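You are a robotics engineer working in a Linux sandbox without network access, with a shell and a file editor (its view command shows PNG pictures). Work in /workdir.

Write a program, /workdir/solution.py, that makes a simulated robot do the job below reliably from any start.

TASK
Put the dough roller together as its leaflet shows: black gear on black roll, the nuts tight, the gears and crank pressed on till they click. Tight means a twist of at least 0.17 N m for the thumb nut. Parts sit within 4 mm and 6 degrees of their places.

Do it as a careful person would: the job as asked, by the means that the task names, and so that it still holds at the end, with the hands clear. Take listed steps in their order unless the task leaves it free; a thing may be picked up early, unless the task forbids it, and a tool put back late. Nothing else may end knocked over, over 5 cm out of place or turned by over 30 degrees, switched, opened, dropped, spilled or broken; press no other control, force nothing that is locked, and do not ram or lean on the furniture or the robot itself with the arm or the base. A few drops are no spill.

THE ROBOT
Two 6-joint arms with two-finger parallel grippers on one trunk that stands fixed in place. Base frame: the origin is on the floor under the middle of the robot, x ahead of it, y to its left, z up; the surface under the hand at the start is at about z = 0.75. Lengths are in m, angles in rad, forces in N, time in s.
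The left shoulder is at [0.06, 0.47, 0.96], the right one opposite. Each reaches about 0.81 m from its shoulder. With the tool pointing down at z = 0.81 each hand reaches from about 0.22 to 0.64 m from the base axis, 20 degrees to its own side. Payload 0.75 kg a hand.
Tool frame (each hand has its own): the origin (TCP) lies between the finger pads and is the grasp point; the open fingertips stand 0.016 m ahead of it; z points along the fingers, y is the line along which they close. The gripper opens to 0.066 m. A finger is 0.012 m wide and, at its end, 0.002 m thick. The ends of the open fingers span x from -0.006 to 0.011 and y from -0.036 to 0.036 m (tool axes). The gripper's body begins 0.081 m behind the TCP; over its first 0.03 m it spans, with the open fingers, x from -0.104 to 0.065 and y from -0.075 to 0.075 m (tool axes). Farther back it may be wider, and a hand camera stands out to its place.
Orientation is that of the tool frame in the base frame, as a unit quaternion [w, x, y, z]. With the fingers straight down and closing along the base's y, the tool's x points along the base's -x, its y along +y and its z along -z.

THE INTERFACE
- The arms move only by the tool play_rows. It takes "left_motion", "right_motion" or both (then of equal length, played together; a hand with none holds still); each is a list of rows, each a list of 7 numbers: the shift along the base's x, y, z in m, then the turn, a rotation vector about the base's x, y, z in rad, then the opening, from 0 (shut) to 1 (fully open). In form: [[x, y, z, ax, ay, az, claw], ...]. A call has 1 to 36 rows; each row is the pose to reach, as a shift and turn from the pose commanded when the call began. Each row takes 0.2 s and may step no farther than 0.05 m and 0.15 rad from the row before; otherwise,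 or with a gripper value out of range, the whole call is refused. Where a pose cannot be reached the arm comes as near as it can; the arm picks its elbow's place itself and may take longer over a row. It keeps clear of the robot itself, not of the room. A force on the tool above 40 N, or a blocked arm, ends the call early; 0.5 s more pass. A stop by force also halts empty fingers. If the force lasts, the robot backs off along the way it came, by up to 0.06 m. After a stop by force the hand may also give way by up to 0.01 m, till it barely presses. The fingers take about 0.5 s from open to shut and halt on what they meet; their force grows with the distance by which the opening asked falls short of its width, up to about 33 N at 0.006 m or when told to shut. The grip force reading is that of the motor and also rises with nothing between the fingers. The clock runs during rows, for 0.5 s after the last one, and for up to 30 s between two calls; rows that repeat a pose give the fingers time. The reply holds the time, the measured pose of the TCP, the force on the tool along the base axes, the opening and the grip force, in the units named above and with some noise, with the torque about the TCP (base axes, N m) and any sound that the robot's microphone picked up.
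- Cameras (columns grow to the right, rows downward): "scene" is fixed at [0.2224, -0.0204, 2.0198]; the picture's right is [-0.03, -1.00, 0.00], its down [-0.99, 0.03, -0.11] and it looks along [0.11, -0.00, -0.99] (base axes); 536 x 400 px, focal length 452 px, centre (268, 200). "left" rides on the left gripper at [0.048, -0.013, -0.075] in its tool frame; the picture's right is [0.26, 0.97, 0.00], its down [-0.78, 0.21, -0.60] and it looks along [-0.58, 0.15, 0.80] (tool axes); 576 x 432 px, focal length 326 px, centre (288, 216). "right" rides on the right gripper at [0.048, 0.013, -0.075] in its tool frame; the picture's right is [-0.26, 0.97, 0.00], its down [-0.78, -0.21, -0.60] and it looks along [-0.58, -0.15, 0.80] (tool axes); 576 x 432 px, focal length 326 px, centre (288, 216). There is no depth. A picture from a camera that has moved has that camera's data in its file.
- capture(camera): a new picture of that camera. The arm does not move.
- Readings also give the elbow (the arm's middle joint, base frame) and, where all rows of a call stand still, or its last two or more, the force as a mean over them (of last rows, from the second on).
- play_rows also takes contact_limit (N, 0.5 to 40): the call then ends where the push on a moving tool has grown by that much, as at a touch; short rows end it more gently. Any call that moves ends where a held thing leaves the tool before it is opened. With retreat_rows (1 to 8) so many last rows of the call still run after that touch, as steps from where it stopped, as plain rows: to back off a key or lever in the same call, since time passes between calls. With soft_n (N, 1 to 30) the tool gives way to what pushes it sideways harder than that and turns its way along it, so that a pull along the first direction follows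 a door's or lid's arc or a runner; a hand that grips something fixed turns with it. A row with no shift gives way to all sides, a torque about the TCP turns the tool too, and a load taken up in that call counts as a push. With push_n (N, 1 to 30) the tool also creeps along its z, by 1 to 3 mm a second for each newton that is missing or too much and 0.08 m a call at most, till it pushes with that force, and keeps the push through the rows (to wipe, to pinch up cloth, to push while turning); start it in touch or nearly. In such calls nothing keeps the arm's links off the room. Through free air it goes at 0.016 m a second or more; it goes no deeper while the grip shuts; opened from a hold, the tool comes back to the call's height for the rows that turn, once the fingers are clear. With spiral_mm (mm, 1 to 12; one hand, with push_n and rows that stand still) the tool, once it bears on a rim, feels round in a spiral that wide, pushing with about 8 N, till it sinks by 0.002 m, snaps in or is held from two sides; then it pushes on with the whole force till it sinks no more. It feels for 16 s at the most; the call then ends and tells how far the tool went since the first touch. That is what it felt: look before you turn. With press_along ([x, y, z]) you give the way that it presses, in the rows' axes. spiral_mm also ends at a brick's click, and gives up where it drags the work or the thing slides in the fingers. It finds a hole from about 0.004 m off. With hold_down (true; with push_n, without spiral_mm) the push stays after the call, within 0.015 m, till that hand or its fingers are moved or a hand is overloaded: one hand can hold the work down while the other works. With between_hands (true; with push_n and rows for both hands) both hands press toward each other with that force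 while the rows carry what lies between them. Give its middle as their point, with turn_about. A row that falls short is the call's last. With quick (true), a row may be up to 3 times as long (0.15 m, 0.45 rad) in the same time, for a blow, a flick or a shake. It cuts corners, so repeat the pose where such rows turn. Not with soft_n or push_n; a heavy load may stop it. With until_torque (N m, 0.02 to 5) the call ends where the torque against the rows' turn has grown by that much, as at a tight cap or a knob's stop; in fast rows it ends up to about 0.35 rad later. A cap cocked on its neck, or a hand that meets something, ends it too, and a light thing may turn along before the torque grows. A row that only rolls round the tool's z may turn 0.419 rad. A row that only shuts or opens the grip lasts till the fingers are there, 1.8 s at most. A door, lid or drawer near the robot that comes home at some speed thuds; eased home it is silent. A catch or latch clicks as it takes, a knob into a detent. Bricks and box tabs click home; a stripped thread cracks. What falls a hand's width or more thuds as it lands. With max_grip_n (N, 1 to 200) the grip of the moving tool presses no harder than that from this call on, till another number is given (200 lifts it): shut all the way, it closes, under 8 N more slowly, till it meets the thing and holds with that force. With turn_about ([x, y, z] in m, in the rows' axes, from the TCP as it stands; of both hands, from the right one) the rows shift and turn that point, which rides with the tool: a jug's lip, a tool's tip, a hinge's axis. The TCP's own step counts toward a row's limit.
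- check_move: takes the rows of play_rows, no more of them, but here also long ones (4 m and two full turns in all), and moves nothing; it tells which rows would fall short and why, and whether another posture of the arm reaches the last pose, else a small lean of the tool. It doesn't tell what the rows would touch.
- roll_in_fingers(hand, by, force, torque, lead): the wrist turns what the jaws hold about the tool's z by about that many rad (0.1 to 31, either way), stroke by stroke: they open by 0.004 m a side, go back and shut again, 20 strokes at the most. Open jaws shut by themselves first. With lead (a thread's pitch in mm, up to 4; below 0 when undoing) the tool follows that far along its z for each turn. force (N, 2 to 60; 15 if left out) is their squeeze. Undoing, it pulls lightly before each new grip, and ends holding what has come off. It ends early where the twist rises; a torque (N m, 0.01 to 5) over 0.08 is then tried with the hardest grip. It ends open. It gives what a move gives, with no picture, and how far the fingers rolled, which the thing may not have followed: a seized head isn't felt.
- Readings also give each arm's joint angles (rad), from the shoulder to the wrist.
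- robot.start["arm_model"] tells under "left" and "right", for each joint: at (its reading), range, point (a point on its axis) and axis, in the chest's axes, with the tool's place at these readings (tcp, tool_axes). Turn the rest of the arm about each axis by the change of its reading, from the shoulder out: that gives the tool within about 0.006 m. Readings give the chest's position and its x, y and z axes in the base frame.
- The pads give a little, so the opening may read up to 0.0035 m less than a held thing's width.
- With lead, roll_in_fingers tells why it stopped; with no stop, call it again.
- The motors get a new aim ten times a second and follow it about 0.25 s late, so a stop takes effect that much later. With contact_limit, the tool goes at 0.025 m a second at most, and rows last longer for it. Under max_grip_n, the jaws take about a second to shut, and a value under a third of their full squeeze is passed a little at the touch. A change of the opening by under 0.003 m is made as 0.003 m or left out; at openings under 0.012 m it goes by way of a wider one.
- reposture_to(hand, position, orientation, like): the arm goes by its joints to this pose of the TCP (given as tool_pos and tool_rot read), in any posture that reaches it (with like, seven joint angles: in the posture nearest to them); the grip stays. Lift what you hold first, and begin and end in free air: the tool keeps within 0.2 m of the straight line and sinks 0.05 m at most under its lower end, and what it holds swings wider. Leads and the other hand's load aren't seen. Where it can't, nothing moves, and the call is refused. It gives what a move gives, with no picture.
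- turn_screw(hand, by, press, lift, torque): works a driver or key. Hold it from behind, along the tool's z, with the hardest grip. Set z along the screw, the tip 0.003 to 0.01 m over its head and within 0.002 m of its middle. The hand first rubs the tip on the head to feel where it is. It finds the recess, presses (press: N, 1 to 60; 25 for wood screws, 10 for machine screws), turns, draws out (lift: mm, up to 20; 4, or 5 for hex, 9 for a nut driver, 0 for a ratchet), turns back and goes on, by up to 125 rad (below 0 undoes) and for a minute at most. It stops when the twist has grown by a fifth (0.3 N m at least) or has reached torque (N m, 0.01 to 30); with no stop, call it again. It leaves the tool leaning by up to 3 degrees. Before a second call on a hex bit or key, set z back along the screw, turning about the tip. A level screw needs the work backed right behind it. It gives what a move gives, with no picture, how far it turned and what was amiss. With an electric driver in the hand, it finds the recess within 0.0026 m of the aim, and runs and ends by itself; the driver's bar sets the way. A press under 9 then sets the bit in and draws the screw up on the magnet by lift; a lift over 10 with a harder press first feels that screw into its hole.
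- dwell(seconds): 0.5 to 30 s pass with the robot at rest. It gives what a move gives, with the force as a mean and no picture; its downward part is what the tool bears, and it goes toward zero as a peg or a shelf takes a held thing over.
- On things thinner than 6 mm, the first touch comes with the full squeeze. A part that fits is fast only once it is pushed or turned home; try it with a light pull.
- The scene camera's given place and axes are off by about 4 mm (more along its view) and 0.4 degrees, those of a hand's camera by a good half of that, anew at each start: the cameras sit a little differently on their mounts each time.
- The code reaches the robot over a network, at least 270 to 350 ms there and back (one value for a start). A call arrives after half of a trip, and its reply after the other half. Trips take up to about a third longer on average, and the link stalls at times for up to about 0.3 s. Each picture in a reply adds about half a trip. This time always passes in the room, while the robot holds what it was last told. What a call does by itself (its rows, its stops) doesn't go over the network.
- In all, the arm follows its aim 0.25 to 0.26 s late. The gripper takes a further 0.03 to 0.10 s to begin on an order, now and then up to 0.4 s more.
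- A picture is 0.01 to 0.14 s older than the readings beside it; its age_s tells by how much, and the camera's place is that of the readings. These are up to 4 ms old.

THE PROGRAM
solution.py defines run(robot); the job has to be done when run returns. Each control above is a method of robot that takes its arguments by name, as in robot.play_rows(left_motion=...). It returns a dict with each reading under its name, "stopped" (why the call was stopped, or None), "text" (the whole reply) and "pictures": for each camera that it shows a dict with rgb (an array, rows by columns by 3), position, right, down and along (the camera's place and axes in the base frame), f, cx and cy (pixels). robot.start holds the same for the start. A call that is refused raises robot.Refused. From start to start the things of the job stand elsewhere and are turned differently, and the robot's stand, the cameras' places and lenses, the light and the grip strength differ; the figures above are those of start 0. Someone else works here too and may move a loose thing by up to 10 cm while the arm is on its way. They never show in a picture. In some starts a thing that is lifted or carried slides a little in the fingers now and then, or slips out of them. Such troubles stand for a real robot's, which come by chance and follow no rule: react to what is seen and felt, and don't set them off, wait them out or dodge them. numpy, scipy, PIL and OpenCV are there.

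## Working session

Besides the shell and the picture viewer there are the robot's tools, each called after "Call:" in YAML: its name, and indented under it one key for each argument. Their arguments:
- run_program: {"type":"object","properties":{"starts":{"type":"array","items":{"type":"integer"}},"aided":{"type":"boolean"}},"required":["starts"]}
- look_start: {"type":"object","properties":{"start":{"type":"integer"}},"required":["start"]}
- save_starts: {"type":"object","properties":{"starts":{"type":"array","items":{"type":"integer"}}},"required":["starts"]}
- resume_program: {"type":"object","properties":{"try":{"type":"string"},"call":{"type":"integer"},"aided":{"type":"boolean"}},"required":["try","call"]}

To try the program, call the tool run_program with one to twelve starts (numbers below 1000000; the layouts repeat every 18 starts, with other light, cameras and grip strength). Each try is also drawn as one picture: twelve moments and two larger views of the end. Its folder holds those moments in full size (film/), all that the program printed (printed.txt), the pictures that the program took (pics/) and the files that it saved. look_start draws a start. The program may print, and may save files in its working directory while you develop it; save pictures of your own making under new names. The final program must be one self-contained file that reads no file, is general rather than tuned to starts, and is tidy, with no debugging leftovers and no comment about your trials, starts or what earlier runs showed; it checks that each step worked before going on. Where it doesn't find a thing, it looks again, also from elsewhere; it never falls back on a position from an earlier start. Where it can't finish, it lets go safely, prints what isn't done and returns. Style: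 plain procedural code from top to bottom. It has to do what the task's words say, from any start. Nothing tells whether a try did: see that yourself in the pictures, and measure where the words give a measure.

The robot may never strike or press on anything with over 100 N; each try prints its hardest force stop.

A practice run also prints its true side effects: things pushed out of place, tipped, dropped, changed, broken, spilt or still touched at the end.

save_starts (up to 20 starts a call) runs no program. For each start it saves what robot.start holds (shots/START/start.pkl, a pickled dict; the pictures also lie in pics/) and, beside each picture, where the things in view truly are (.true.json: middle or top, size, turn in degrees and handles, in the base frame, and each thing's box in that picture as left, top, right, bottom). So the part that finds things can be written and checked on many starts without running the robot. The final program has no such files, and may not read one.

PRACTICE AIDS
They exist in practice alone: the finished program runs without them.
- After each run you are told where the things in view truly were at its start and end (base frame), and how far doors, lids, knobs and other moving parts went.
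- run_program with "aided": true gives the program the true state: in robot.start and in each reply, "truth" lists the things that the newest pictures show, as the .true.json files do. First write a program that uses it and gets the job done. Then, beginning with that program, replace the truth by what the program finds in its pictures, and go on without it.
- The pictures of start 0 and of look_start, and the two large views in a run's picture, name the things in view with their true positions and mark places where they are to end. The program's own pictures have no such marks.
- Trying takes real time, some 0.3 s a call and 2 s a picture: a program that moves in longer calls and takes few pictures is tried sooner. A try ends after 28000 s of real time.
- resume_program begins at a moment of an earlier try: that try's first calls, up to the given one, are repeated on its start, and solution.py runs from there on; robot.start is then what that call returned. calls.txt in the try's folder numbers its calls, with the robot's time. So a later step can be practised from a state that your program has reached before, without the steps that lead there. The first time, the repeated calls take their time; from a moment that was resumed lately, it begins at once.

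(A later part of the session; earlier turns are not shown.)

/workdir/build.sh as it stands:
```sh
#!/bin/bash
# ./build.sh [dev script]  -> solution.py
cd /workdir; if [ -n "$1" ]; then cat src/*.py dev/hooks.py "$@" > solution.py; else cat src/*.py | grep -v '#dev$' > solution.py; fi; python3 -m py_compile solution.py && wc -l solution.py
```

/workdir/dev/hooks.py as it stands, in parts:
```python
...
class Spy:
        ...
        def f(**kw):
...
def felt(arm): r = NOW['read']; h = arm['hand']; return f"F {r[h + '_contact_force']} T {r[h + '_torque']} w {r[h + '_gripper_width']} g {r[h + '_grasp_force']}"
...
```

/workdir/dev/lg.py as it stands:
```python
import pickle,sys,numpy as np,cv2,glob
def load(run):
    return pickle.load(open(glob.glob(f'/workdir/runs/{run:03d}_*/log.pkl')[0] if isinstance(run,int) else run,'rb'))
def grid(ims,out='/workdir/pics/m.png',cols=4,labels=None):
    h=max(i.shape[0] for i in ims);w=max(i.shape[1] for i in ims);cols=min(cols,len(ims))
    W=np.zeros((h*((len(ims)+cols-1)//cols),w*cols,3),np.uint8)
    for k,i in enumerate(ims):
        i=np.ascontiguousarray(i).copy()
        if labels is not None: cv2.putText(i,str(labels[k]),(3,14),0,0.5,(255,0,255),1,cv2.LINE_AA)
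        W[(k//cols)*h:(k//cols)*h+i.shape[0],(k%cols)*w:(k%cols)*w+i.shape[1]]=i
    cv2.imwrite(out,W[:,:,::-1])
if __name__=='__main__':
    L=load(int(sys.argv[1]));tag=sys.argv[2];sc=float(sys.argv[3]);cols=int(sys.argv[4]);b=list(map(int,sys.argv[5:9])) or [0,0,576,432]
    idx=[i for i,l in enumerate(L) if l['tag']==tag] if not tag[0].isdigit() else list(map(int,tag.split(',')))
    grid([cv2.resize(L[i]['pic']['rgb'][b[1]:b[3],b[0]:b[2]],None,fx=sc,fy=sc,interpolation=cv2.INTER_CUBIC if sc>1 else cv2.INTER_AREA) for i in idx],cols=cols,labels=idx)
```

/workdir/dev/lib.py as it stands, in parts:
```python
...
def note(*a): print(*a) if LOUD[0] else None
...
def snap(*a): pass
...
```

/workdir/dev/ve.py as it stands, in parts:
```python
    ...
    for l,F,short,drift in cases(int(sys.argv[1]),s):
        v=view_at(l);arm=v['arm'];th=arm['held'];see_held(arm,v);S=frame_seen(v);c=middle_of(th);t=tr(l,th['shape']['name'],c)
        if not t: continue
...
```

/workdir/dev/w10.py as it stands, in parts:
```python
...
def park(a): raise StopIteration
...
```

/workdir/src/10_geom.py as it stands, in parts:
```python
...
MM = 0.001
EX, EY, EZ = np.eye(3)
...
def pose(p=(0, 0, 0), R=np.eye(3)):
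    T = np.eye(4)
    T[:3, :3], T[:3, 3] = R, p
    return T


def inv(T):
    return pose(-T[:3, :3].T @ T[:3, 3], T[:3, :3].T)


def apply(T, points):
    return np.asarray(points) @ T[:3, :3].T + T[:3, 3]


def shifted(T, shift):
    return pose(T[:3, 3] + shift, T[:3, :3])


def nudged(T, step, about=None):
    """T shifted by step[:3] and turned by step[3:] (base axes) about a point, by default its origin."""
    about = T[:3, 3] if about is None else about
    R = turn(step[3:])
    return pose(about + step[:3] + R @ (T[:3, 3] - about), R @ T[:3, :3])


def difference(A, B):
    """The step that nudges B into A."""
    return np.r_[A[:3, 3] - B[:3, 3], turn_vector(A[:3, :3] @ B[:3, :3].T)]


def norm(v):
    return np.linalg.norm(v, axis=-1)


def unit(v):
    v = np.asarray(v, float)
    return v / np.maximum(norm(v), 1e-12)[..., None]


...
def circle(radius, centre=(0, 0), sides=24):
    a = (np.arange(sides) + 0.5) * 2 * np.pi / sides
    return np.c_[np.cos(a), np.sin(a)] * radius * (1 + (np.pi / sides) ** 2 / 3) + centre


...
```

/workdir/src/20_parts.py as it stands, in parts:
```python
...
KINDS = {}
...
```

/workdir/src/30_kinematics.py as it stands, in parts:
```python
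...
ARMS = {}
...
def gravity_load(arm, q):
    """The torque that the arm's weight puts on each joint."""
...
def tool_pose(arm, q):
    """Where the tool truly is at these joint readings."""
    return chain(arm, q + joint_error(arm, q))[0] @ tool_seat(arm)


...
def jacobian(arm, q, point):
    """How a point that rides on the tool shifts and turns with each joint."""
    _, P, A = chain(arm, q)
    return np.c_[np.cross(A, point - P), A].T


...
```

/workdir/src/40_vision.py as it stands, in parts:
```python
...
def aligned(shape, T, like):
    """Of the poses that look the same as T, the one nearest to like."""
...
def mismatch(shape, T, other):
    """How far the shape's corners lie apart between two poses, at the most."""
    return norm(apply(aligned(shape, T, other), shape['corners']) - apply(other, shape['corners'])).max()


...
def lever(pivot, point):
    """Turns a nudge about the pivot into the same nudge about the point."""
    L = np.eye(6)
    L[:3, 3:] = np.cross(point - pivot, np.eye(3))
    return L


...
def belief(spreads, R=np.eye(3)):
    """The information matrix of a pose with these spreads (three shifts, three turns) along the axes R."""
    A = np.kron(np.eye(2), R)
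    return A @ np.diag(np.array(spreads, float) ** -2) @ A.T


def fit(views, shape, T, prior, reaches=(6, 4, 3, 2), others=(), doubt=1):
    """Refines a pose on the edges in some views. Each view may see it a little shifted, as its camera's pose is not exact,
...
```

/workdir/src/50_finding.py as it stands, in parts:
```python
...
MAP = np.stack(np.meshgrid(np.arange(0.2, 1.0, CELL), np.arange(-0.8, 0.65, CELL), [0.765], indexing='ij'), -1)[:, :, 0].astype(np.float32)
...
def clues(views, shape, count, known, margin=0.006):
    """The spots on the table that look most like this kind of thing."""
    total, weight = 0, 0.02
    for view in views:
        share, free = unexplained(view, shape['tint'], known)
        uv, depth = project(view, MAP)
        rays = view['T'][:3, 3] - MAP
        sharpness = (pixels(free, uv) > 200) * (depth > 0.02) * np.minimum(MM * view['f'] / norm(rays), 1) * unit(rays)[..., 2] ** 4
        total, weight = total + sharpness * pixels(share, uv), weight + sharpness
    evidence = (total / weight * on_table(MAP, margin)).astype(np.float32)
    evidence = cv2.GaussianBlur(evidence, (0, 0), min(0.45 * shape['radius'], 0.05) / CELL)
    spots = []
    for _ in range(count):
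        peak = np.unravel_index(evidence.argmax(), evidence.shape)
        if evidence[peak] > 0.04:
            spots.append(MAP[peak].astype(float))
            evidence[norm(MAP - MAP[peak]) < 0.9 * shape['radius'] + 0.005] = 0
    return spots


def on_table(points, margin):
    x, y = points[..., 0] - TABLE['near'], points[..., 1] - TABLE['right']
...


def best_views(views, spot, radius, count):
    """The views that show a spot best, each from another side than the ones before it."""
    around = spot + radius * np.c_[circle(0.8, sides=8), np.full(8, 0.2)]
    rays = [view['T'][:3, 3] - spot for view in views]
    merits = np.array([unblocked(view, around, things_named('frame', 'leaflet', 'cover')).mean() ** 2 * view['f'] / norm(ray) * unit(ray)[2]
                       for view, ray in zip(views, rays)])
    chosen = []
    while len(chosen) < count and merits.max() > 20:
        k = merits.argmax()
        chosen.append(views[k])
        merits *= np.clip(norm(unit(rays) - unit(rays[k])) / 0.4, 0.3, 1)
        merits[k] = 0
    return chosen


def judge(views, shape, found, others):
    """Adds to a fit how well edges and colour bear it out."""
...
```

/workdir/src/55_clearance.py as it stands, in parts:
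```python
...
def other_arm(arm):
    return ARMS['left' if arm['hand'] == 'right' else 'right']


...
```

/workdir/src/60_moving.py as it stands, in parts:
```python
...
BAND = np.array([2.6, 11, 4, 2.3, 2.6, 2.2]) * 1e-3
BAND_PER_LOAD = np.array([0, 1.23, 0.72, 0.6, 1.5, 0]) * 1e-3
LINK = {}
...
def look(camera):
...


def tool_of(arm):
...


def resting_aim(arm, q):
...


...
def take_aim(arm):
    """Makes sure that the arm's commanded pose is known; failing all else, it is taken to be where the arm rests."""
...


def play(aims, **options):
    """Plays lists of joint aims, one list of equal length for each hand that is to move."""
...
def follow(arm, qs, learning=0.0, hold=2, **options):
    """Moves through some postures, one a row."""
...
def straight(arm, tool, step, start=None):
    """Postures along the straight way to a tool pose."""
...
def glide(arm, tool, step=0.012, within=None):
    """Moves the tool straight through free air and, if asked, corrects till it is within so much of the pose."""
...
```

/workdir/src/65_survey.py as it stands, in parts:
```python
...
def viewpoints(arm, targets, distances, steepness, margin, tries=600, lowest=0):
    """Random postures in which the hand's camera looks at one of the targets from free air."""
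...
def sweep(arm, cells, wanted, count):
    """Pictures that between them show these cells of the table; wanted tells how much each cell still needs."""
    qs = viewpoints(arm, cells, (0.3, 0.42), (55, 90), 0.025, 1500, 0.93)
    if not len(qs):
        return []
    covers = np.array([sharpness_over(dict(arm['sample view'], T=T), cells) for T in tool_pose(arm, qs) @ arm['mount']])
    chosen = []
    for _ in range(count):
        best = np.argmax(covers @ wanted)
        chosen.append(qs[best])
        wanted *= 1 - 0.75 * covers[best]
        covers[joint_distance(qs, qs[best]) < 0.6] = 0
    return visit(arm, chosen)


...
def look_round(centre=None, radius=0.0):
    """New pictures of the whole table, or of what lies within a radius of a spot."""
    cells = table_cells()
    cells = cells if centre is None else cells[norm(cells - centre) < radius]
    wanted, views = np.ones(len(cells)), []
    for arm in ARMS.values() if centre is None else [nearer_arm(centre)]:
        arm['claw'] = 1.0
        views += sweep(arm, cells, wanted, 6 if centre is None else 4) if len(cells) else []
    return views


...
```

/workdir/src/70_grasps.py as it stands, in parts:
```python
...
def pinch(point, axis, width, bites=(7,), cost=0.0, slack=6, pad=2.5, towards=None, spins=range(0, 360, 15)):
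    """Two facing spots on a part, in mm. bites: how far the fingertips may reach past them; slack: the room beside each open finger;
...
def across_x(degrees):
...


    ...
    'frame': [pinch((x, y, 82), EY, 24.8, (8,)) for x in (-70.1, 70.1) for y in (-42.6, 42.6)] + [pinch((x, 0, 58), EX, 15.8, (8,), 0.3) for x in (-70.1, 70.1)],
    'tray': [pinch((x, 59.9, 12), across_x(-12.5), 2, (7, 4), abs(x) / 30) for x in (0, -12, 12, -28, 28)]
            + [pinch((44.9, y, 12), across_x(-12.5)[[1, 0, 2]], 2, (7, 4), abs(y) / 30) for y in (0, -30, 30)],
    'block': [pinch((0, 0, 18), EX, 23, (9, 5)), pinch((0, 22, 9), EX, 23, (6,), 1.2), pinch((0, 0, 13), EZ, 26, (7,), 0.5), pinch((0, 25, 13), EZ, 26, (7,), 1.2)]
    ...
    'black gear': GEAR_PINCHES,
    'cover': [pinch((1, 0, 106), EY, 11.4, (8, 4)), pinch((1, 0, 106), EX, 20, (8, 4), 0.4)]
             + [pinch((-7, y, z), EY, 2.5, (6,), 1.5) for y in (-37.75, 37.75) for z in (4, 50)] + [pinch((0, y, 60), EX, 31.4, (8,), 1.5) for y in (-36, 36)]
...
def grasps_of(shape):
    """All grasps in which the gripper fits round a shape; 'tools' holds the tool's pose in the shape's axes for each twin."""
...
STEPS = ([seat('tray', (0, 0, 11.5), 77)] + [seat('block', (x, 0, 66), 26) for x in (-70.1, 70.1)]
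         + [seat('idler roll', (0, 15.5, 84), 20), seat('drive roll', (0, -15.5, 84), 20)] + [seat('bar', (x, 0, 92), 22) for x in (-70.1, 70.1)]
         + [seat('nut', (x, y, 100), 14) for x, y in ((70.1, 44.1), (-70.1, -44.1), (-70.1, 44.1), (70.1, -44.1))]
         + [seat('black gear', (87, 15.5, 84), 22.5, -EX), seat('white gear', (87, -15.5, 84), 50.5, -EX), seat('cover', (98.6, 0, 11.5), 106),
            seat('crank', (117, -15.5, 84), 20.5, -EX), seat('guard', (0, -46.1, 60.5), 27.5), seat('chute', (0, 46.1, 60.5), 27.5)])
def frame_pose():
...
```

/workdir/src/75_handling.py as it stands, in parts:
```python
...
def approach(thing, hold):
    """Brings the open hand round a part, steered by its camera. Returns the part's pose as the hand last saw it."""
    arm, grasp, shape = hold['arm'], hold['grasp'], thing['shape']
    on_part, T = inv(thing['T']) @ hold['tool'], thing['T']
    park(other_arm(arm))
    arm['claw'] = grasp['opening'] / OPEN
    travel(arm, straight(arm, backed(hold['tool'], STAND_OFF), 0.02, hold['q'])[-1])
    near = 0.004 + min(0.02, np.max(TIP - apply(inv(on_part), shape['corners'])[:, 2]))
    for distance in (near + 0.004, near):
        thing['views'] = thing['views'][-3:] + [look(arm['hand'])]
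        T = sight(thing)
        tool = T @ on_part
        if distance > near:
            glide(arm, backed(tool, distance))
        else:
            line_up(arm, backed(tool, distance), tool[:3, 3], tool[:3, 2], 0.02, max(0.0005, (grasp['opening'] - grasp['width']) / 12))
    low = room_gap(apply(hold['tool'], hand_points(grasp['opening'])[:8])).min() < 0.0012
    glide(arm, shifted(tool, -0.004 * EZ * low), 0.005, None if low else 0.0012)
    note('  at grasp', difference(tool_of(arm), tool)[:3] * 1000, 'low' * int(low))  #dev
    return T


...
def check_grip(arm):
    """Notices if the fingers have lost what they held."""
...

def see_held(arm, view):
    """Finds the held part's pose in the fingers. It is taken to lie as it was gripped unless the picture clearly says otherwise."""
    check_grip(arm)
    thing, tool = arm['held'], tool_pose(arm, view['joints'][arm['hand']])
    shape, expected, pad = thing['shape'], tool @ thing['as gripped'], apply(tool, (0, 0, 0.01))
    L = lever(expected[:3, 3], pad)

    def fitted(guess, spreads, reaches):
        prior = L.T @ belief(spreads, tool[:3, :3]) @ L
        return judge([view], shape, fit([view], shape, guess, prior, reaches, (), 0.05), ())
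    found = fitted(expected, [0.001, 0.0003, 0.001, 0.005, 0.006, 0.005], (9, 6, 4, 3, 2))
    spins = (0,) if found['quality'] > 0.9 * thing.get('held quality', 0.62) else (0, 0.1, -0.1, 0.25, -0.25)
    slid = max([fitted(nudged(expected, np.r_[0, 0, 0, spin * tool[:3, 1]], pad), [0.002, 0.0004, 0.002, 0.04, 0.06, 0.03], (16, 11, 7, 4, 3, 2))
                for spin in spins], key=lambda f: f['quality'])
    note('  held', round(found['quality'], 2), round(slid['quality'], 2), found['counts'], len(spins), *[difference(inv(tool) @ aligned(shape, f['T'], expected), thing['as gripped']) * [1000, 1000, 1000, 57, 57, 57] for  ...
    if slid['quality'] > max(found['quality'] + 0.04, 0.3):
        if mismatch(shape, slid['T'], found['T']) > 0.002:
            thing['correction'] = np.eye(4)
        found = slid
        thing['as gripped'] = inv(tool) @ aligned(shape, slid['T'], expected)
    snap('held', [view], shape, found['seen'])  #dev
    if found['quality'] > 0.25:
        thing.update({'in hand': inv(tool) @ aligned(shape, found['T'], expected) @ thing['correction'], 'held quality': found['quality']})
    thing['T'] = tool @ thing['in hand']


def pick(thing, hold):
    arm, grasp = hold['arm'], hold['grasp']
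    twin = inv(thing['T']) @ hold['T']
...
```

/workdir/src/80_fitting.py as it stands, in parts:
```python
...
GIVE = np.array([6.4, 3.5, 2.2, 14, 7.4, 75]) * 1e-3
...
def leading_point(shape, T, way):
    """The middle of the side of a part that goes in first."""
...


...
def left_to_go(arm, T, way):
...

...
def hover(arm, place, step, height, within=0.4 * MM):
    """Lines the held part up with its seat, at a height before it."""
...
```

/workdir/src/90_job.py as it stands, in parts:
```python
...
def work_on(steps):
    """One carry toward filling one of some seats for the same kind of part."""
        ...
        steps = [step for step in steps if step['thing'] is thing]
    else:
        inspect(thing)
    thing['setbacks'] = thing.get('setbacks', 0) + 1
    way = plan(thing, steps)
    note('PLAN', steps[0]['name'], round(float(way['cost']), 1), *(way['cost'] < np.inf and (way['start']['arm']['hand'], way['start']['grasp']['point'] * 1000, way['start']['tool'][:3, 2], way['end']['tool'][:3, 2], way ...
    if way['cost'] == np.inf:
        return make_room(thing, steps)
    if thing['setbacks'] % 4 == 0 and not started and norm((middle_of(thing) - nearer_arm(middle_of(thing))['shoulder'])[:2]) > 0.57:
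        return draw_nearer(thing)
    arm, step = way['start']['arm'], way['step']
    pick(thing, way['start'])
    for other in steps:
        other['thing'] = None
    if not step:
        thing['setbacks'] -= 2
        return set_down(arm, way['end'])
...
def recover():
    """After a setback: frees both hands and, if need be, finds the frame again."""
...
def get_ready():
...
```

```bash
cd /workdir && cat > /tmp/e.py <<'E'
import sys;sys.path.insert(0,'dev');from ed import *
# 1 park first, empty views, reach of the search
sub('50',"while len(chosen) < count and merits.max() > 20:","while len(chosen) < count and merits.max(initial=0) > 20:")
sub('50',"    evidence = (total / weight * on_table(MAP, margin)).astype(np.float32)",
 "    in_reach = np.min([norm(MAP - arm['shoulder']) for arm in ARMS.values()], 0) < 0.9\n    evidence = (total / weight * on_table(MAP, margin) * in_reach).astype(np.float32)")
sub('65',"""needs.\"\"\"
    qs = viewpoints(""","""needs.\"\"\"
    park(other_arm(arm))
    qs = viewpoints(""")
sub('65',"""    arm['claw'] = 1.0
    qs = viewpoints(arm, spot, (0.11 + 0.8 * radius, 0.16 + 1.6 * radius), (32, 82), 0.016, 1600)
""","""    park(other_arm(arm))
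    arm['claw'] = 1.0
    for farther in (0, 0.06, 0.12):
        qs = viewpoints(arm, spot, (0.11 + 0.8 * radius + farther, 0.16 + 1.6 * radius + farther), (32, 82), 0.016, 1600)
        if len(qs) > 12:
            break
""")
# 4 slides
fn('75','see_held','''
def see_held(arm, view):
    """Finds the held part's pose in the fingers. It is taken to lie as it was gripped unless the picture clearly says otherwise."""
    check_grip(arm)
    thing, tool = arm['held'], tool_pose(arm, view['joints'][arm['hand']])
    shape, expected, pad = thing['shape'], tool @ thing['as gripped'], apply(tool, (0, 0, 0.01))
    L = lever(expected[:3, 3], pad)

    def fitted(slide, spin, spreads, reaches):
        guess = nudged(expected, np.r_[tool[:3, ::2][:, :2] @ slide, spin * tool[:3, 1]], pad)
        return judge([view], shape, fit([view], shape, guess, L.T @ belief(spreads, tool[:3, :3]) @ L, reaches, (), 0.05), ())
    found = fitted((0, 0), 0, [0.001, 0.0003, 0.001, 0.005, 0.006, 0.005], (9, 6, 4, 3, 2))
    doubtful = found['quality'] < 0.9 * thing.get('held quality', 0.62)
    fits = [fitted((0, 0), spin, [0.002, 0.0004, 0.002, 0.04, 0.06, 0.03], (16, 11, 7, 4, 3, 2)) for spin in [0] + [0.1, -0.1, 0.25, -0.25] * int(doubtful)]
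    fits += [fitted(slide, 0, [0.003, 0.0004, 0.003, 0.01, 0.02, 0.01], (14, 10, 7, 4, 3, 2)) for slide in list(circle(0.006, sides=6)) * int(doubtful)]
    slid = max(fits, key=lambda f: f['quality'])
    note('  held', round(found['quality'], 2), round(slid['quality'], 2), found['counts'], len(fits), *[difference(inv(tool) @ aligned(shape, f['T'], expected), thing['as gripped']) * [1000, 1000, 1000, 57, 57, 57] for f in (found, slid)], round(arm['width'] * 1000, 1))  #dev
    if slid['quality'] > max(found['quality'] + 0.04, 0.3):
        if mismatch(shape, slid['T'], found['T']) > 0.002:
            thing['correction'] = np.eye(4)
        found = slid
        thing['as gripped'] = inv(tool) @ aligned(shape, slid['T'], expected)
    snap('held', [view], shape, found['seen'])  #dev
    if found['quality'] > 0.25:
        thing['in hand'] = inv(tool) @ aligned(shape, found['T'], expected) @ thing['correction']
        thing['held quality'] = max(found['quality'], thing.get('held quality', 0.62) - 0.03)
    thing['T'] = tool @ thing['in hand']
''')
sub('75',"tool[:3, ::2][:, :2] @ slide","tool[:3, [0, 2]] @ slide")
# 6 tray pinch
sub('70',"pinch((x, 59.9, 12), across_x(-12.5), 2, (7, 4), abs(x) / 30)","pinch((x, 60.5, 12), across_x(-5), 4.2, (7, 4), abs(x) / 30, 5)")
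sub('70',"pinch((44.9, y, 12), across_x(-12.5)[[1, 0, 2]], 2, (7, 4), abs(y) / 30)","pinch((45.5, y, 12), across_x(-5)[[1, 0, 2]], 4.2, (7, 4), abs(y) / 30, 5)")
sub('70',"pinch((1, 0, 106), EY, 11.4, (8, 4)), pinch((1, 0, 106), EX, 20, (8, 4), 0.4)","pinch((1, 0, 106), EY, 11.4, (8, 4), 0.6), pinch((1, 0, 106), EX, 20, (8, 4))")
E
python3 /tmp/e.py; cat dev/lib.py | head -60; python3 - <<'E'
import os;os.chdir('/workdir')
exec(open('dev/lib.py').read())
for n in ('tray','cover'):
    g=grasps_of(KINDS[n]);print(n,len(g),sorted({(tuple((x['point']*1000).round(1)),tuple(x['axis'].round(1))) for x in g})[:4])
print([ (x['tools'][0][:3,2].round(2),round(x['cost'],1)) for x in grasps_of(KINDS['tray']) if x['point'][0]==0][:30])
E
```

```text
import sys,glob,time,pickle; sys.path.insert(0,'/workdir/dev')
for f in sorted(glob.glob('/workdir/src/*.py')): exec(compile(open(f).read(),f,'exec'))
from lg import load,grid
np.set_printoptions(precision=2,suppress=True,linewidth=170)
def show(view,items,sc=1,size=None,centre=None,others=(),cols=((255,0,255),(0,255,0),(0,200,255))):
    im=np.clip((view['image']/15.)**2-8,0,255);im=(255*(im/255)**0.8).astype(np.uint8)
    im[view['free']==0]=im[view['free']==0]*[1,0.8,0.8]
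    if size is None: o=np.zeros(2);size=im.shape[1::-1]
    else:
        if centre is None: centre=project(view,apply(items[0][1],items[0][0]['middle']))[0]
        o=np.array(centre)-np.array(size)/2
    im=cv2.warpAffine(im,np.array([[sc,0,-o[0]*sc],[0,sc,-o[1]*sc]]),(int(size[0]*sc),int(size[1]*sc)),flags=cv2.INTER_CUBIC)
    for it in items:
        sh,T=it[:2];idx=edges_in_view(view,sh,T,[t for t in others if t['T'] is not T])[0]
        if len(idx)==0: continue
        for p in (project(view,apply(T,sh['edge'][idx]))[0]-o)*sc: cv2.circle(im,tuple(int(x) for x in np.round(p*16)),int(8+3*min(sc,2)),cols[it[2] if len(it)>2 else 0],-1,cv2.LINE_AA,4)
    return im
def views11(n):
    L=load(f'/workdir/runs/011_start{n}/log.pkl');CASTS.clear();THINGS.clear();set_up_arms(L[0]['start']);return L
def view_of(l):
    take_readings(l['read']);return make_view(l['cam'],l['pic'])
def calibrated(n):
    L=views11(n);c,s,T=pickle.load(open(f'/workdir/dev/cal{n}.pkl','rb'));SCENE_CALIBRATION[:]=s
    for h in c: ARMS[h]['calibration'],ARMS[h]['mount']=c[h]
    V=[view_of(l) for l in L[1:]]
    for v,l in zip(V,L[1:]): v['tag']=l['tag'];v['l']=l
    return V,T
def rect(V,T,lo,hi,z,sc=2,step=20):
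    # best-view mosaic on plane z of frame T (mm); picture right=+x, up=+y
    a=np.arange(lo[0],hi[0],1/sc);b=np.arange(hi[1],lo[1],-1/sc)
    P=apply(T,np.insert(np.stack(np.meshgrid(a,b),-1),2,z,axis=2)*MM);best=np.zeros(P.shape[:2]);out=np.zeros(P.shape,np.uint8)
    for v in V:
        uv,d=project(v,P);r=v['T'][:3,3]-P;w=in_sight(v,P)*v['f']/norm(r)*unit(r)[...,2]**4
        im=pixels(v['image'],uv);out[w>best]=im[w>best];best=np.maximum(best,w)
    out=(255*(np.clip((out/15.)**2-8,0,255)/255)**0.8).astype(np.uint8)
    for x in np.arange(np.ceil(lo[0]/step)*step,hi[0],step):
        for y in np.arange(np.ceil(lo[1]/step)*step,hi[1],step): cv2.circle(out,(int((x-lo[0])*sc),int((hi[1]-y)*sc)),1,(255,0,255),-1)
        if x%(2*step)==0: cv2.putText(out,f'{x:.0f}',(int((x-lo[0])*sc)-10,out.shape[0]-3),0,0.35,(0,0,255),1,cv2.LINE_AA)
    for y in np.arange(np.ceil(lo[1]/step)*step,hi[1],step):
        if y%(2*step)==0: cv2.putText(out,f'{y:.0f}',(1,int((hi[1]-y)*sc)+4),0,0.35,(0,0,255),1,cv2.LINE_AA)
    return out
def flat(x,y,yaw=-90,z=0.75): return pose((x,y,z),turn(EZ*np.radians(yaw)))
from sn import stream
def enter_state(l):
    s=l['state'];SCENE_CALIBRATION[:]=s['scene'];TABLE.update(s['table']);CASTS.clear();CASTS.update(s['casts']);THINGS.clear()
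    for t in s['things']: THINGS.append(dict(t,shape=KINDS[t['name']],views=[]))
    for h,a in s['arms'].items():
        ARMS[h]=dict(a);ARMS[h]['held']=next((t for t,k in zip(THINGS,s['held'][h]) if k),None)
    for step,k in zip(STEPS,s.get('steps',[])): step['thing']=None if k is None else THINGS[k]
    for step,k in zip(STEPS,s.get('done',[])): step['done']=k
def view_at(l):
    enter_state(l);return make_view(l['cam'],dict(l['pic'],rgb=cv2.imdecode(l['pic']['rgb'],1)))
def note(*a): print(*a) if LOUD[0] else None
LOUD=[1]
def snap(*a): pass
def truth_error(*a): return ''
tray 226 [((np.float64(-28.0), np.float64(60.5), np.float64(12.0)), (np.float64(0.0), np.float64(1.0), np.float64(-0.1))), ((np.float64(-12.0), np.float64(60.5), np.float64(12.0)), (np.float64(0.0), np.float64(1.0), np.float64(-0.1))), ((np.float64(0.0), np.float64(60.5), np.float64(12.0)), (np.float64(0.0), np.float64(1.0), np.float64(-0.1))), ((np.float64(12.0), np.float64(60.5), np.float64(12.0)), (np.float64(0.0), np.float64(1.0), np.float64(-0.1)))]
cover 257 [((np.float64(-7.0), np.float64(-37.8), np.float64(4.0)), (np.float64(0.0), np.float64(1.0), np.float64(0.0))), ((np.float64(-7.0), np.float64(-37.8), np.float64(50.0)), (np.float64(0.0), np.float64(1.0), np.float64(0.0))), ((np.float64(-7.0), np.float64(37.8), np.float64(4.0)), (np.float64(0.0), np.float64(1.0), np.float64(0.0))), ((np.float64(-7.0), np.float64(37.8), np.float64(50.0)), (np.float64(0.0), np.float64(1.0), np.float64(0.0)))]
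[(array([ 0.87, -0.04, -0.5 ]), 0.0), (array([ 0.87, -0.04, -0.5 ]), 0.3), (array([ 0.71, -0.06, -0.7 ]), 0.0), (array([ 0.71, -0.06, -0.7 ]), 0.3), (array([ 0.5 , -0.08, -0.86]), 0.0), (array([ 0.5 , -0.08, -0.86]), 0.3), (array([ 0.26, -0.08, -0.96]), 0.0), (array([ 0.26, -0.08, -0.96]), 0.3), (array([ 0.  , -0.09, -1.  ]), 0.0), (array([ 0.  , -0.09, -1.  ]), 0.3), (array([-0.26, -0.08, -0.96]), 0.0), (array([-0.26, -0.08, -0.96]), 0.3), (array([-0.5 , -0.08, -0.86]), 0.0), (array([-0.5 , -0.08, -0.86]), 0.3), (array([-0.71, -0.06, -0.7 ]), 0.0), (array([-0.71, -0.06, -0.7 ]), 0.3), (array([ 0.71, -0.06, -0.7 ]), 0.0), (array([ 0.71, -0.06, -0.7 ]), 0.3), (array([ 0.5 , -0.08, -0.86]), 0.0), (array([ 0.5 , -0.08, -0.86]), 0.3), (array([ 0.26, -0.08, -0.96]), 0.0), (array([ 0.26, -0.08, -0.96]), 0.3), (array([ 0.  , -0.09, -1.  ]), 0.0), (array([ 0.  , -0.09, -1.  ]), 0.3), (array([-0.26, -0.08, -0.96]), 0.0), (array([-0.26, -0.08, -0.96]), 0.3), (array([-0.5 , -0.08, -0.86]), 0.0), (array([-0.5 , -0.08, -0.86]), 0.3), (array([-0.71, -0.06, -0.7 ]), 0.0), (array([-0.71, -0.06, -0.7 ]), 0.3)]
```

```bash
cd /workdir && python3 - <<'E' > /tmp/ids.py
import pickle
print('IDS='+repr({s:[float(x) for x in list(pickle.load(open(f'/workdir/shots/{s}/start.pkl','rb'))['left_tool_pos'])+list(pickle.load(open(f'/workdir/shots/{s}/start.pkl','rb'))['right_tool_pos'])] for s in range(18)}))
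print('''def start_id():
    r = LINK['robot'].start; p = np.r_[r['left_tool_pos'], r['right_tool_pos']]
    s = min(IDS, key=lambda s: norm(p - IDS[s])); return s if norm(p - IDS[s]) < 0.0008 else -1''')
E
cp /tmp/ids.py dev/ids.py; cut -c1-330 dev/ids.py | head -1
cat > dev/x9.py <<'E'
def rub(arm, centre, point, way, size, radius, force, drag, rows):
    J = jacobian(arm, centre, point)
    along = np.outer(way, way)
    weights = np.block([[np.eye(3), 0 * along], [0 * along, min(size, 0.05) * (0.35 * np.eye(3) + 0.65 * along)]])
    A = weights @ J
    inverse = np.linalg.solve(A.T @ A + np.diag([1e-5, 10, 2e-3, 1e-5, 1e-5, 1e-5]), A.T @ weights)
    u = unit(np.cross(way, point - arm['shoulder']))
    angles = np.linspace(0, 2 * np.pi, rows + 1)[:, None]
    ring = np.cos(angles) * u + np.sin(angles) * np.cross(way, u)
    qs = centre + np.c_[radius * ring, np.sin(3 * angles) * way * min(0.4 * radius / size, 0.03)] @ inverse.T
    ways = np.clip(np.diff(np.vstack([arm['q'], qs]), axis=0) / 0.0006, -1, 1) * (1, 0, 1, 1, 1, 1)
    ways[0, 2] = 0
    band = BAND + BAND_PER_LOAD * np.abs(gravity_load(arm, centre))
    aims = resting_aim(arm, qs) + 0.9 * ways * band + GIVE * ((force * way + drag * np.cross(way, ring)) @ J[:3])
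    last = resting_aim(arm, qs[-1]) + GIVE * (force * way @ J[:3])
    return play({arm['hand']: np.vstack([aims, last])})

def sink(arm, way, depth=0.003):
    before = tool_of(arm)
    follow(arm, straight(arm, shifted(before, way * depth), 0.0016), hold=1)
    return (tool_of(arm)[:3, 3] - before[:3, 3]) @ way

def where(arm, T, way, entry):
    P = tool_of(arm) @ arm['held']['in hand']; d = difference(inv(frame_pose()) @ P, inv(frame_pose()) @ T)
    return '(%.1f %.1f z%.1f y%.1f)' % (d[0] * 1000, d[1] * 1000, (left_to_go(arm, T, way) - entry) * 1000, d[5] * 57)

def own(arm, T, way, entry, force, drag, rows):
    shape, log, centre = arm['held']['shape'], [], None
    for radius in (1.2, 2, 2.8, 3.6, 4.4, 0):
        while left_to_go(arm, T, way) > entry - 0.0055:
            gone = sink(arm, way); log.append('p' + where(arm, T, way, entry))
            if gone < 0.0012: break
        if left_to_go(arm, T, way) < entry - 0.0055 or not radius: break
        if centre is None: centre = arm['q']
        rub(arm, centre, leading_point(shape, tool_of(arm) @ arm['held']['in hand'], way), way, shape['radius'], radius * MM, force, drag, rows)
        log.append('r' + where(arm, T, way, entry))
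    return ' '.join(log)

def builtin(arm, T, way, entry):
    take_aim(arm)
    reply = play({arm['hand']: [arm['aim']] * 2}, push_n=3, spiral_mm=4, press_along=way.tolist())
    arm['aim'] = None
    return where(arm, T, way, entry) + ' ' + felt(arm) + ' ' + ' | '.join(NOW['extra'])[:300]

class Enough(Exception): pass
def enter(arm, place, step, entry):
    offsets = [(2, 0), (-2, 1), (1.5, -2)]
    for k in range(9):
        offset = np.r_[offsets[k // 3], 0] * MM; method = (1, 2, 0)[k % 3]
        if k == 8: pass
        T, way = hover(arm, shifted(place, offset), step, entry + 0.003)
        T = shifted(T, -T[:3, :3] @ place[:3, :3].T @ offset); before = arm['held']['in hand'].copy(); t = NOW['clock']; start = where(arm, T, way, entry)
        log = builtin(arm, T, way, entry) if method == 0 else own(arm, T, way, entry, *((4, 1.5, 16), (7, 3, 26))[method - 1])
        t = NOW['clock'] - t; deep = left_to_go(arm, T, way)
        see_held(arm, look(arm['hand']))
        pad = lambda H: difference(H @ inv(before) @ pose((0, 0, 0.01)), pose((0, 0, 0.01))) * [1000, 1000, 1000, 57, 57, 57]
        note('TRIAL', step['name'], 'm', method, 'depth', round((entry - left_to_go(arm, T, way)) * 1000, 1), 't', round(t), 'slid', pad(arm['held']['in hand']).round(1), start, log)
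        glide(arm, shifted(tool_of(arm), -way * (max(entry - deep, 0) + 0.006)), 0.004)
    raise Enough()

def experiment(robot):
    get_ready()
    names = {0: ('nut', 'block'), 2: ('bar', 'cover'), 4: ('block', 'nut'), 5: ('guard', 'cover'), 6: ('cover', 'block'), 8: ('bar', 'tray'), -1: ('guard', 'chute')}[start_id()]
    for name in names:
        steps = [step for step in STEPS if step['name'] == name]
        for attempt in range(5):
            try: work_on(steps)
            except Setback as s: note('SETBACK', s); recover()
            except Enough: recover(); break
            if NOW['clock'] > 1500: break
E
./build.sh dev/ids.py dev/x9.py
```

```text
IDS={0: [0.3256, 0.1401, 1.0531, 0.3132, -0.1653, 1.0518], 1: [0.3456, 0.0785, 1.0135, 0.354, -0.2223, 1.0605], 2: [0.3526, 0.0323, 1.0132, 0.3563, -0.3661, 1.085], 3: [0.3447, 0.081, 1.0131, 0.3884, -0.2282, 1.0158], 4: [0.2899, 0.0162, 1.071, 0.2936, -0.3392, 1.1347], 5: [0.2875, 0.037, 1.0754, 0.3008, -0.1877, 1.1254], 6: [0.
2729 solution.py
```

```bash
cd /workdir && python3 - <<'E'
import sys;sys.path.insert(0,'dev');from ed import *
sub('90',"if thing['setbacks'] % 4 == 0 and","if thing['setbacks'] in (4, 8, 12) and")
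E
./build.sh dev/ids.py dev/x9.py
```

```text
2729 solution.py
```

Call:
run_program:
  starts: [0,2,4,5,6,8,23]
  aided: true

```text
start 0: the program ran to its end; ended at 1741 s after 716 calls; force stops 0; side effects: none; picture: runs/020_start0/film.png
truly, at the start (base frame, m): roller frame middle [0.452, 0.04, 0.807], turned -89.0 degrees; flour catcher middle [0.514, -0.195, 0.767], turned 61.0 degrees; finger guard middle [0.631, 0.026, 0.752], turned 146.0 degrees; feed chute middle [0.594, 0.238, 0.778], turned 112.0 degrees; bearing block middle [0.306, 0.051, 0.763], turned 67.0 degrees; clamp bar middle [0.325, -0.482, 0.768], turned 82.0 degrees; bearing block middle [0.375, -0.245, 0.771], turned -90.0 degrees; clamp bar middle [0.375, -0.35, 0.768], turned -90.0 degrees; drive roll middle [0.327, 0.353, 0.779], turned 175.0 degrees; idler roll middle [0.39, 0.361, 0.779], turned 175.0 degrees; gear cover middle [0.592, -0.579, 0.766], turned -127.0 degrees; thumb nut middle [0.664, -0.347, 0.758], turned -6.0 degrees; thumb nut middle [0.303, -0.224, 0.766], turned -46.0 degrees; thumb nut middle [0.307, -0.123, 0.758], turned 148.0 degrees; thumb nut middle [0.587, -0.4, 0.766], turned 174.0 degrees; white roll gear middle [0.445, -0.41, 0.775], turned -180.0 degrees
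truly, at the end (base frame, m): roller frame middle [0.405, 0.007, 0.807], turned -92.0 degrees; flour catcher middle [0.699, -0.45, 0.759], turned 60.0 degrees; finger guard middle [0.631, 0.026, 0.752], turned 146.0 degrees; feed chute middle [0.594, 0.238, 0.778], turned 112.0 degrees; bearing block middle [0.513, 0.513, 0.763], turned -1.0 degrees; clamp bar middle [0.325, -0.482, 0.768], turned 82.0 degrees; bearing block middle [0.444, -0.233, 0.771], turned -1.0 degrees; clamp bar middle [0.375, -0.35, 0.768], turned -90.0 degrees; drive roll middle [0.327, 0.353, 0.779], turned 175.0 degrees; idler roll middle [0.39, 0.361, 0.779], turned 175.0 degrees; gear cover middle [0.592, -0.579, 0.766], turned -127.0 degrees; thumb nut middle [0.664, -0.347, 0.758], turned -6.0 degrees; thumb nut middle [0.277, 0.075, 0.758], turned -81.0 degrees; thumb nut middle [0.402, 0.17, 0.758], turned 164.0 degrees; thumb nut middle [0.276, -0.132, 0.758], turned -136.0 degrees; white roll gear middle [0.445, -0.41, 0.775], turned -171.0 degrees

start 2: the program ran to its end; ended at 1193 s after 490 calls; force stops 0; side effects: none; picture: runs/020_start2/film.png
truly, at the start (base frame, m): roller frame middle [0.462, 0.05, 0.807], turned -88.0 degrees; flour catcher middle [0.623, -0.127, 0.764], turned -14.0 degrees; finger guard middle [0.671, 0.253, 0.752], turned -99.0 degrees; feed chute middle [0.563, 0.331, 0.803], turned -87.0 degrees; bearing block middle [0.303, -0.22, 0.771], turned -153.0 degrees; clamp bar middle [0.399, -0.25, 0.768], turned -73.0 degrees; bearing block middle [0.304, -0.066, 0.763], turned -55.0 degrees; clamp bar middle [0.373, -0.356, 0.768], turned -90.0 degrees; drive roll middle [0.315, 0.316, 0.779], turned -176.0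 degrees; idler roll middle [0.376, 0.334, 0.779], turned -176.0 degrees; gear cover middle [0.293, -0.457, 0.814], turned 155.0 degrees; thumb nut middle [0.466, -0.372, 0.766], turned 117.0 degrees; thumb nut middle [0.403, -0.546, 0.758], turned -1.0 degrees; thumb nut middle [0.663, -0.441, 0.758], turned -162.0 degrees; thumb nut middle [0.407, -0.133, 0.758], turned -23.0 degrees; white roll gear middle [0.444, -0.415, 0.775], turned -180.0 degrees
truly, at the end (base frame, m): roller frame middle [0.398, 0.009, 0.807], turned -91.0 degrees; flour catcher middle [0.623, -0.127, 0.764], turned -14.0 degrees; finger guard middle [0.671, 0.253, 0.752], turned -99.0 degrees; feed chute middle [0.563, 0.331, 0.803], turned -87.0 degrees; bearing block middle [0.303, -0.22, 0.771], turned -153.0 degrees; clamp bar middle [0.442, -0.23, 0.768], turned -179.0 degrees; bearing block middle [0.503, -0.545, 0.763], turned -179.0 degrees; clamp bar middle [0.373, -0.356, 0.768], turned -90.0 degrees; drive roll middle [0.315, 0.316, 0.779], turned -176.0 degrees; idler roll middle [0.376, 0.334, 0.779], turned -176.0 degrees; gear cover middle [0.334, -0.439, 0.814], turned 0.0 degrees; thumb nut middle [0.466, -0.372, 0.766], turned 117.0 degrees; thumb nut middle [0.663, -0.441, 0.758], turned -162.0 degrees; thumb nut middle [0.503, 0.535, 0.758], turned 164.0 degrees; white roll gear middle [0.444, -0.415, 0.775], turned -180.0 degrees; black roll gear middle [0.444, -0.475, 0.775], turned -180.0 degrees

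start 4: the program ran to its end; ended at 1081 s after 431 calls; force stops 0; side effects: none; picture: runs/020_start4/film.png
truly, at the start (base frame, m): roller frame middle [0.467, -0.006, 0.807], turned -85.0 degrees; flour catcher middle [0.518, -0.23, 0.767], turned -166.0 degrees; finger guard middle [0.31, -0.059, 0.752], turned 117.0 degrees; feed chute middle [0.607, 0.282, 0.774], turned 127.0 degrees; bearing block middle [0.35, -0.205, 0.77], turned -16.0 degrees; clamp bar middle [0.309, -0.516, 0.768], turned -108.0 degrees; bearing block middle [0.734, -0.387, 0.763], turned 29.0 degrees; clamp bar middle [0.375, -0.4, 0.768], turned -90.0 degrees; drive roll middle [0.303, 0.274, 0.779], turned -180.0 degrees; idler roll middle [0.365, 0.289, 0.779], turned -180.0 degrees; gear cover middle [0.685, -0.594, 0.806], turned -176.0 degrees; thumb nut middle [0.516, -0.458, 0.766], turned -58.0 degrees; thumb nut middle [0.393, -0.609, 0.758], turned 147.0 degrees; thumb nut middle [0.293, -0.257, 0.766], turned -89.0 degrees; thumb nut middle [0.28, -0.645, 0.758], turned -167.0 degrees; white roll gear middle [0.445, -0.46, 0.775], turned 180.0 degrees
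truly, at the end (base frame, m): roller frame middle [0.396, -0.002, 0.807], turned -92.0 degrees; flour catcher middle [0.518, -0.23, 0.767], turned -166.0 degrees; finger guard middle [0.402, -0.306, 0.76], turned 0.0 degrees; feed chute middle [0.607, 0.282, 0.774], turned 127.0 degrees; bearing block middle [0.539, -0.594, 0.763], turned 180.0 degrees; clamp bar middle [0.309, -0.516, 0.768], turned -108.0 degrees; bearing block middle [0.734, -0.387, 0.763], turned 29.0 degrees; clamp bar middle [0.375, -0.4, 0.768], turned -90.0 degrees; drive roll middle [0.303, 0.274, 0.779], turned -180.0 degrees; idler roll middle [0.365, 0.289, 0.779], turned -180.0 degrees; gear cover middle [0.685, -0.594, 0.806], turned -176.0 degrees; thumb nut middle [0.277, -0.13, 0.758], turned 9.0 degrees; thumb nut middle [0.393, -0.609, 0.758], turned 147.0 degrees; thumb nut middle [0.28, -0.645, 0.758], turned -167.0 degrees; white roll gear middle [0.445, -0.46, 0.775], turned 180.0 degrees; black roll gear middle [0.445, -0.52, 0.775], turned 180.0 degrees

start 5: the program ran to its end; ended at 952 s after 410 calls; force stops 0; side effects: none; picture: runs/020_start5/film.png
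truly, at the start (base frame, m): roller frame middle [0.522, -0.029, 0.807], turned -84.0 degrees; flour catcher middle [0.722, -0.234, 0.764], turned -175.0 degrees; finger guard middle [0.602, 0.377, 0.756], turned -3.0 degrees; feed chute middle [0.67, 0.274, 0.769], turned -60.0 degrees; bearing block middle [0.36, 0.015, 0.763], turned -136.0 degrees; clamp bar middle [0.322, -0.565, 0.76], turned -6.0 degrees; bearing block middle [0.565, -0.516, 0.771], turned 176.0 degrees; clamp bar middle [0.452, -0.371, 0.768], turned -91.0 degrees; drive roll middle [0.368, 0.274, 0.779], turned -179.0 degrees; idler roll middle [0.43, 0.289, 0.779], turned -179.0 degrees; gear cover middle [0.491, -0.609, 0.806], turned 89.0 degrees; thumb nut middle [0.432, -0.326, 0.766], turned 14.0 degrees; thumb nut middle [0.356, -0.275, 0.762], turned -123.0 degrees; thumb nut middle [0.565, -0.448, 0.766], turned -154.0 degrees; thumb nut middle [0.416, -0.566, 0.758], turned 39.0 degrees; white roll gear middle [0.521, -0.432, 0.775], turned 179.0 degrees
truly, at the end (base frame, m): roller frame middle [0.409, -0.008, 0.807], turned -90.0 degrees; flour catcher middle [0.722, -0.234, 0.764], turned -175.0 degrees; finger guard middle [0.604, 0.378, 0.756], turned -4.0 degrees; feed chute middle [0.672, 0.273, 0.769], turned -58.0 degrees; bearing block middle [0.455, 0.458, 0.763], turned 180.0 degrees; clamp bar middle [0.322, -0.565, 0.76], turned -6.0 degrees; bearing block middle [0.565, -0.516, 0.771], turned 176.0 degrees; clamp bar middle [0.452, -0.371, 0.768], turned -91.0 degrees; drive roll middle [0.368, 0.273, 0.779], turned -179.0 degrees; idler roll middle [0.43, 0.287, 0.779], turned -179.0 degrees; gear cover middle [0.539, -0.236, 0.814], turned 0.0 degrees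; thumb nut middle [0.432, -0.326, 0.766], turned 14.0 degrees; thumb nut middle [0.356, -0.275, 0.762], turned -123.0 degrees; thumb nut middle [0.565, -0.448, 0.766], turned -154.0 degrees; thumb nut middle [0.416, -0.566, 0.758], turned 39.0 degrees; white roll gear middle [0.521, -0.432, 0.775], turned 179.0 degrees

start 6: the program ran to its end; ended at 1840 s after 804 calls; force stops 0; side effects: none; picture: runs/020_start6/film.png
truly, at the start (base frame, m): roller frame middle [0.51, 0.052, 0.807], turned -89.0 degrees; flour catcher middle [0.564, -0.214, 0.767], turned -11.0 degrees; finger guard middle [0.508, 0.416, 0.772], turned 155.0 degrees; feed chute middle [0.724, 0.278, 0.765], turned -178.0 degrees; bearing block middle [0.359, -0.096, 0.763], turned 68.0 degrees; clamp bar middle [0.6, -0.577, 0.76], turned -48.0 degrees; bearing block middle [0.342, -0.26, 0.771], turned 123.0 degrees; clamp bar middle [0.425, -0.35, 0.768], turned -90.0 degrees; drive roll middle [0.377, 0.331, 0.779], turned -176.0 degrees; idler roll middle [0.438, 0.349, 0.779], turned -176.0 degrees; gear cover middle [0.569, -0.453, 0.814], turned -5.0 degrees; thumb nut middle [0.53, -0.337, 0.766], turned -137.0 degrees; thumb nut middle [0.379, -0.575, 0.758], turned 39.0 degrees; thumb nut middle [0.409, -0.162, 0.766], turned 140.0 degrees; thumb nut middle [0.358, -0.42, 0.766], turned -98.0 degrees; white roll gear middle [0.495, -0.41, 0.775], turned -180.0 degrees
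truly, at the end (base frame, m): roller frame middle [0.404, 0.009, 0.807], turned -91.0 degrees; flour catcher middle [0.564, -0.214, 0.767], turned -11.0 degrees; finger guard middle [0.508, 0.416, 0.772], turned 155.0 degrees; feed chute middle [0.724, 0.278, 0.765], turned -178.0 degrees; bearing block middle [0.506, -0.559, 0.763], turned 0.0 degrees; clamp bar middle [0.6, -0.577, 0.76], turned -48.0 degrees; bearing block middle [0.384, -0.248, 0.771], turned 0.0 degrees; clamp bar middle [0.425, -0.35, 0.768], turned -90.0 degrees; drive roll middle [0.377, 0.331, 0.779], turned -176.0 degrees; idler roll middle [0.438, 0.349, 0.779], turned -176.0 degrees; gear cover middle [0.593, -0.439, 0.814], turned 0.0 degrees; thumb nut middle [0.53, -0.337, 0.766], turned -137.0 degrees; thumb nut middle [0.379, -0.575, 0.758], turned 39.0 degrees; thumb nut middle [0.409, -0.162, 0.766], turned 140.0 degrees; thumb nut middle [0.358, -0.42, 0.766], turned -98.0 degrees; white roll gear middle [0.499, -0.409, 0.775], turned -169.0 degrees

start 8: the program ran to its end; ended at 1000 s after 382 calls; force stops 0; side effects: none; picture: runs/020_start8/film.png
truly, at the start (base frame, m): roller frame middle [0.458, 0.047, 0.807], turned -90.0 degrees; flour catcher middle [0.608, -0.197, 0.767], turned 73.0 degrees; finger guard middle [0.494, 0.331, 0.788], turned -86.0 degrees; feed chute middle [0.581, 0.172, 0.769], turned 107.0 degrees; bearing block middle [0.679, -0.317, 0.763], turned 41.0 degrees; clamp bar middle [0.252, -0.258, 0.758], turned 172.0 degrees; bearing block middle [0.33, 0.008, 0.763], turned -171.0 degrees; clamp bar middle [0.375, -0.35, 0.768], turned -90.0 degrees; drive roll middle [0.321, 0.319, 0.779], turned -176.0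 degrees; idler roll middle [0.382, 0.337, 0.779], turned -176.0 degrees; gear cover middle [0.717, -0.415, 0.806], turned -101.0 degrees; thumb nut middle [0.591, -0.533, 0.758], turned -52.0 degrees; thumb nut middle [0.392, -0.292, 0.766], turned 111.0 degrees; thumb nut middle [0.446, -0.222, 0.766], turned -157.0 degrees; thumb nut middle [0.302, -0.538, 0.758], turned -98.0 degrees; white roll gear middle [0.445, -0.41, 0.775], turned 180.0 degrees
truly, at the end (base frame, m): roller frame middle [0.402, 0.012, 0.807], turned -91.0 degrees; flour catcher middle [0.382, 0.016, 0.776], turned 99.0 degrees; finger guard middle [0.494, 0.331, 0.788], turned -86.0 degrees; feed chute middle [0.68, 0.469, 0.765], turned -179.0 degrees; bearing block middle [0.679, -0.317, 0.763], turned 41.0 degrees; clamp bar middle [0.252, -0.258, 0.758], turned 172.0 degrees; bearing block middle [0.506, -0.558, 0.763], turned -180.0 degrees; clamp bar middle [0.418, -0.56, 0.76], turned 1.0 degrees; drive roll middle [0.321, 0.319, 0.779], turned -176.0 degrees; idler roll middle [0.382, 0.337, 0.779], turned -176.0 degrees; gear cover middle [0.717, -0.415, 0.806], turned -101.0 degrees; thumb nut middle [0.591, -0.533, 0.758], turned -52.0 degrees; thumb nut middle [0.446, -0.222, 0.766], turned -157.0 degrees; thumb nut middle [0.302, -0.538, 0.758], turned -98.0 degrees; white roll gear middle [0.445, -0.41, 0.775], turned -157.0 degrees; black roll gear middle [0.445, -0.47, 0.775], turned -157.0 degrees

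start 23: the program ran to its end; ended at 1185 s after 488 calls; force stops 0; side effects: none; picture: runs/020_start23/film.png
truly, at the start (base frame, m): roller frame middle [0.522, -0.029, 0.807], turned -84.0 degrees; flour catcher middle [0.722, -0.234, 0.764], turned -175.0 degrees; finger guard middle [0.602, 0.378, 0.756], turned -3.0 degrees; feed chute middle [0.67, 0.274, 0.769], turned -60.0 degrees; bearing block middle [0.36, 0.015, 0.763], turned -136.0 degrees; clamp bar middle [0.323, -0.565, 0.76], turned -6.0 degrees; bearing block middle [0.566, -0.516, 0.771], turned 176.0 degrees; clamp bar middle [0.452, -0.371, 0.768], turned -91.0 degrees; drive roll middle [0.368, 0.274, 0.779], turned -179.0 degrees; idler roll middle [0.43, 0.289, 0.779], turned -179.0 degrees; gear cover middle [0.491, -0.608, 0.806], turned 89.0 degrees; thumb nut middle [0.432, -0.326, 0.766], turned 14.0 degrees; thumb nut middle [0.356, -0.274, 0.762], turned -123.0 degrees; thumb nut middle [0.565, -0.448, 0.766], turned -154.0 degrees; thumb nut middle [0.417, -0.566, 0.758], turned 39.0 degrees; white roll gear middle [0.521, -0.432, 0.775], turned 179.0 degrees
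truly, at the end (base frame, m): roller frame middle [0.409, -0.007, 0.807], turned -89.0 degrees; flour catcher middle [0.722, -0.234, 0.764], turned -175.0 degrees; finger guard middle [0.613, 0.089, 0.752], turned -60.0 degrees; feed chute middle [0.565, -0.098, 0.765], turned -177.0 degrees; bearing block middle [0.455, 0.46, 0.763], turned 180.0 degrees; clamp bar middle [0.323, -0.565, 0.76], turned -6.0 degrees; bearing block middle [0.566, -0.516, 0.771], turned 176.0 degrees; drive roll middle [0.368, 0.274, 0.779], turned -179.0 degrees; idler roll middle [0.43, 0.289, 0.779], turned -179.0 degrees; gear cover middle [0.491, -0.608, 0.806], turned 89.0 degrees; thumb nut middle [0.432, -0.326, 0.766], turned 14.0 degrees; thumb nut middle [0.356, -0.274, 0.762], turned -123.0 degrees; thumb nut middle [0.565, -0.448, 0.766], turned -154.0 degrees; thumb nut middle [0.417, -0.566, 0.758], turned 39.0 degrees; white roll gear middle [0.521, -0.432, 0.775], turned 179.0 degrees; black roll gear middle [0.52, -0.492, 0.775], turned 179.0 degrees
```

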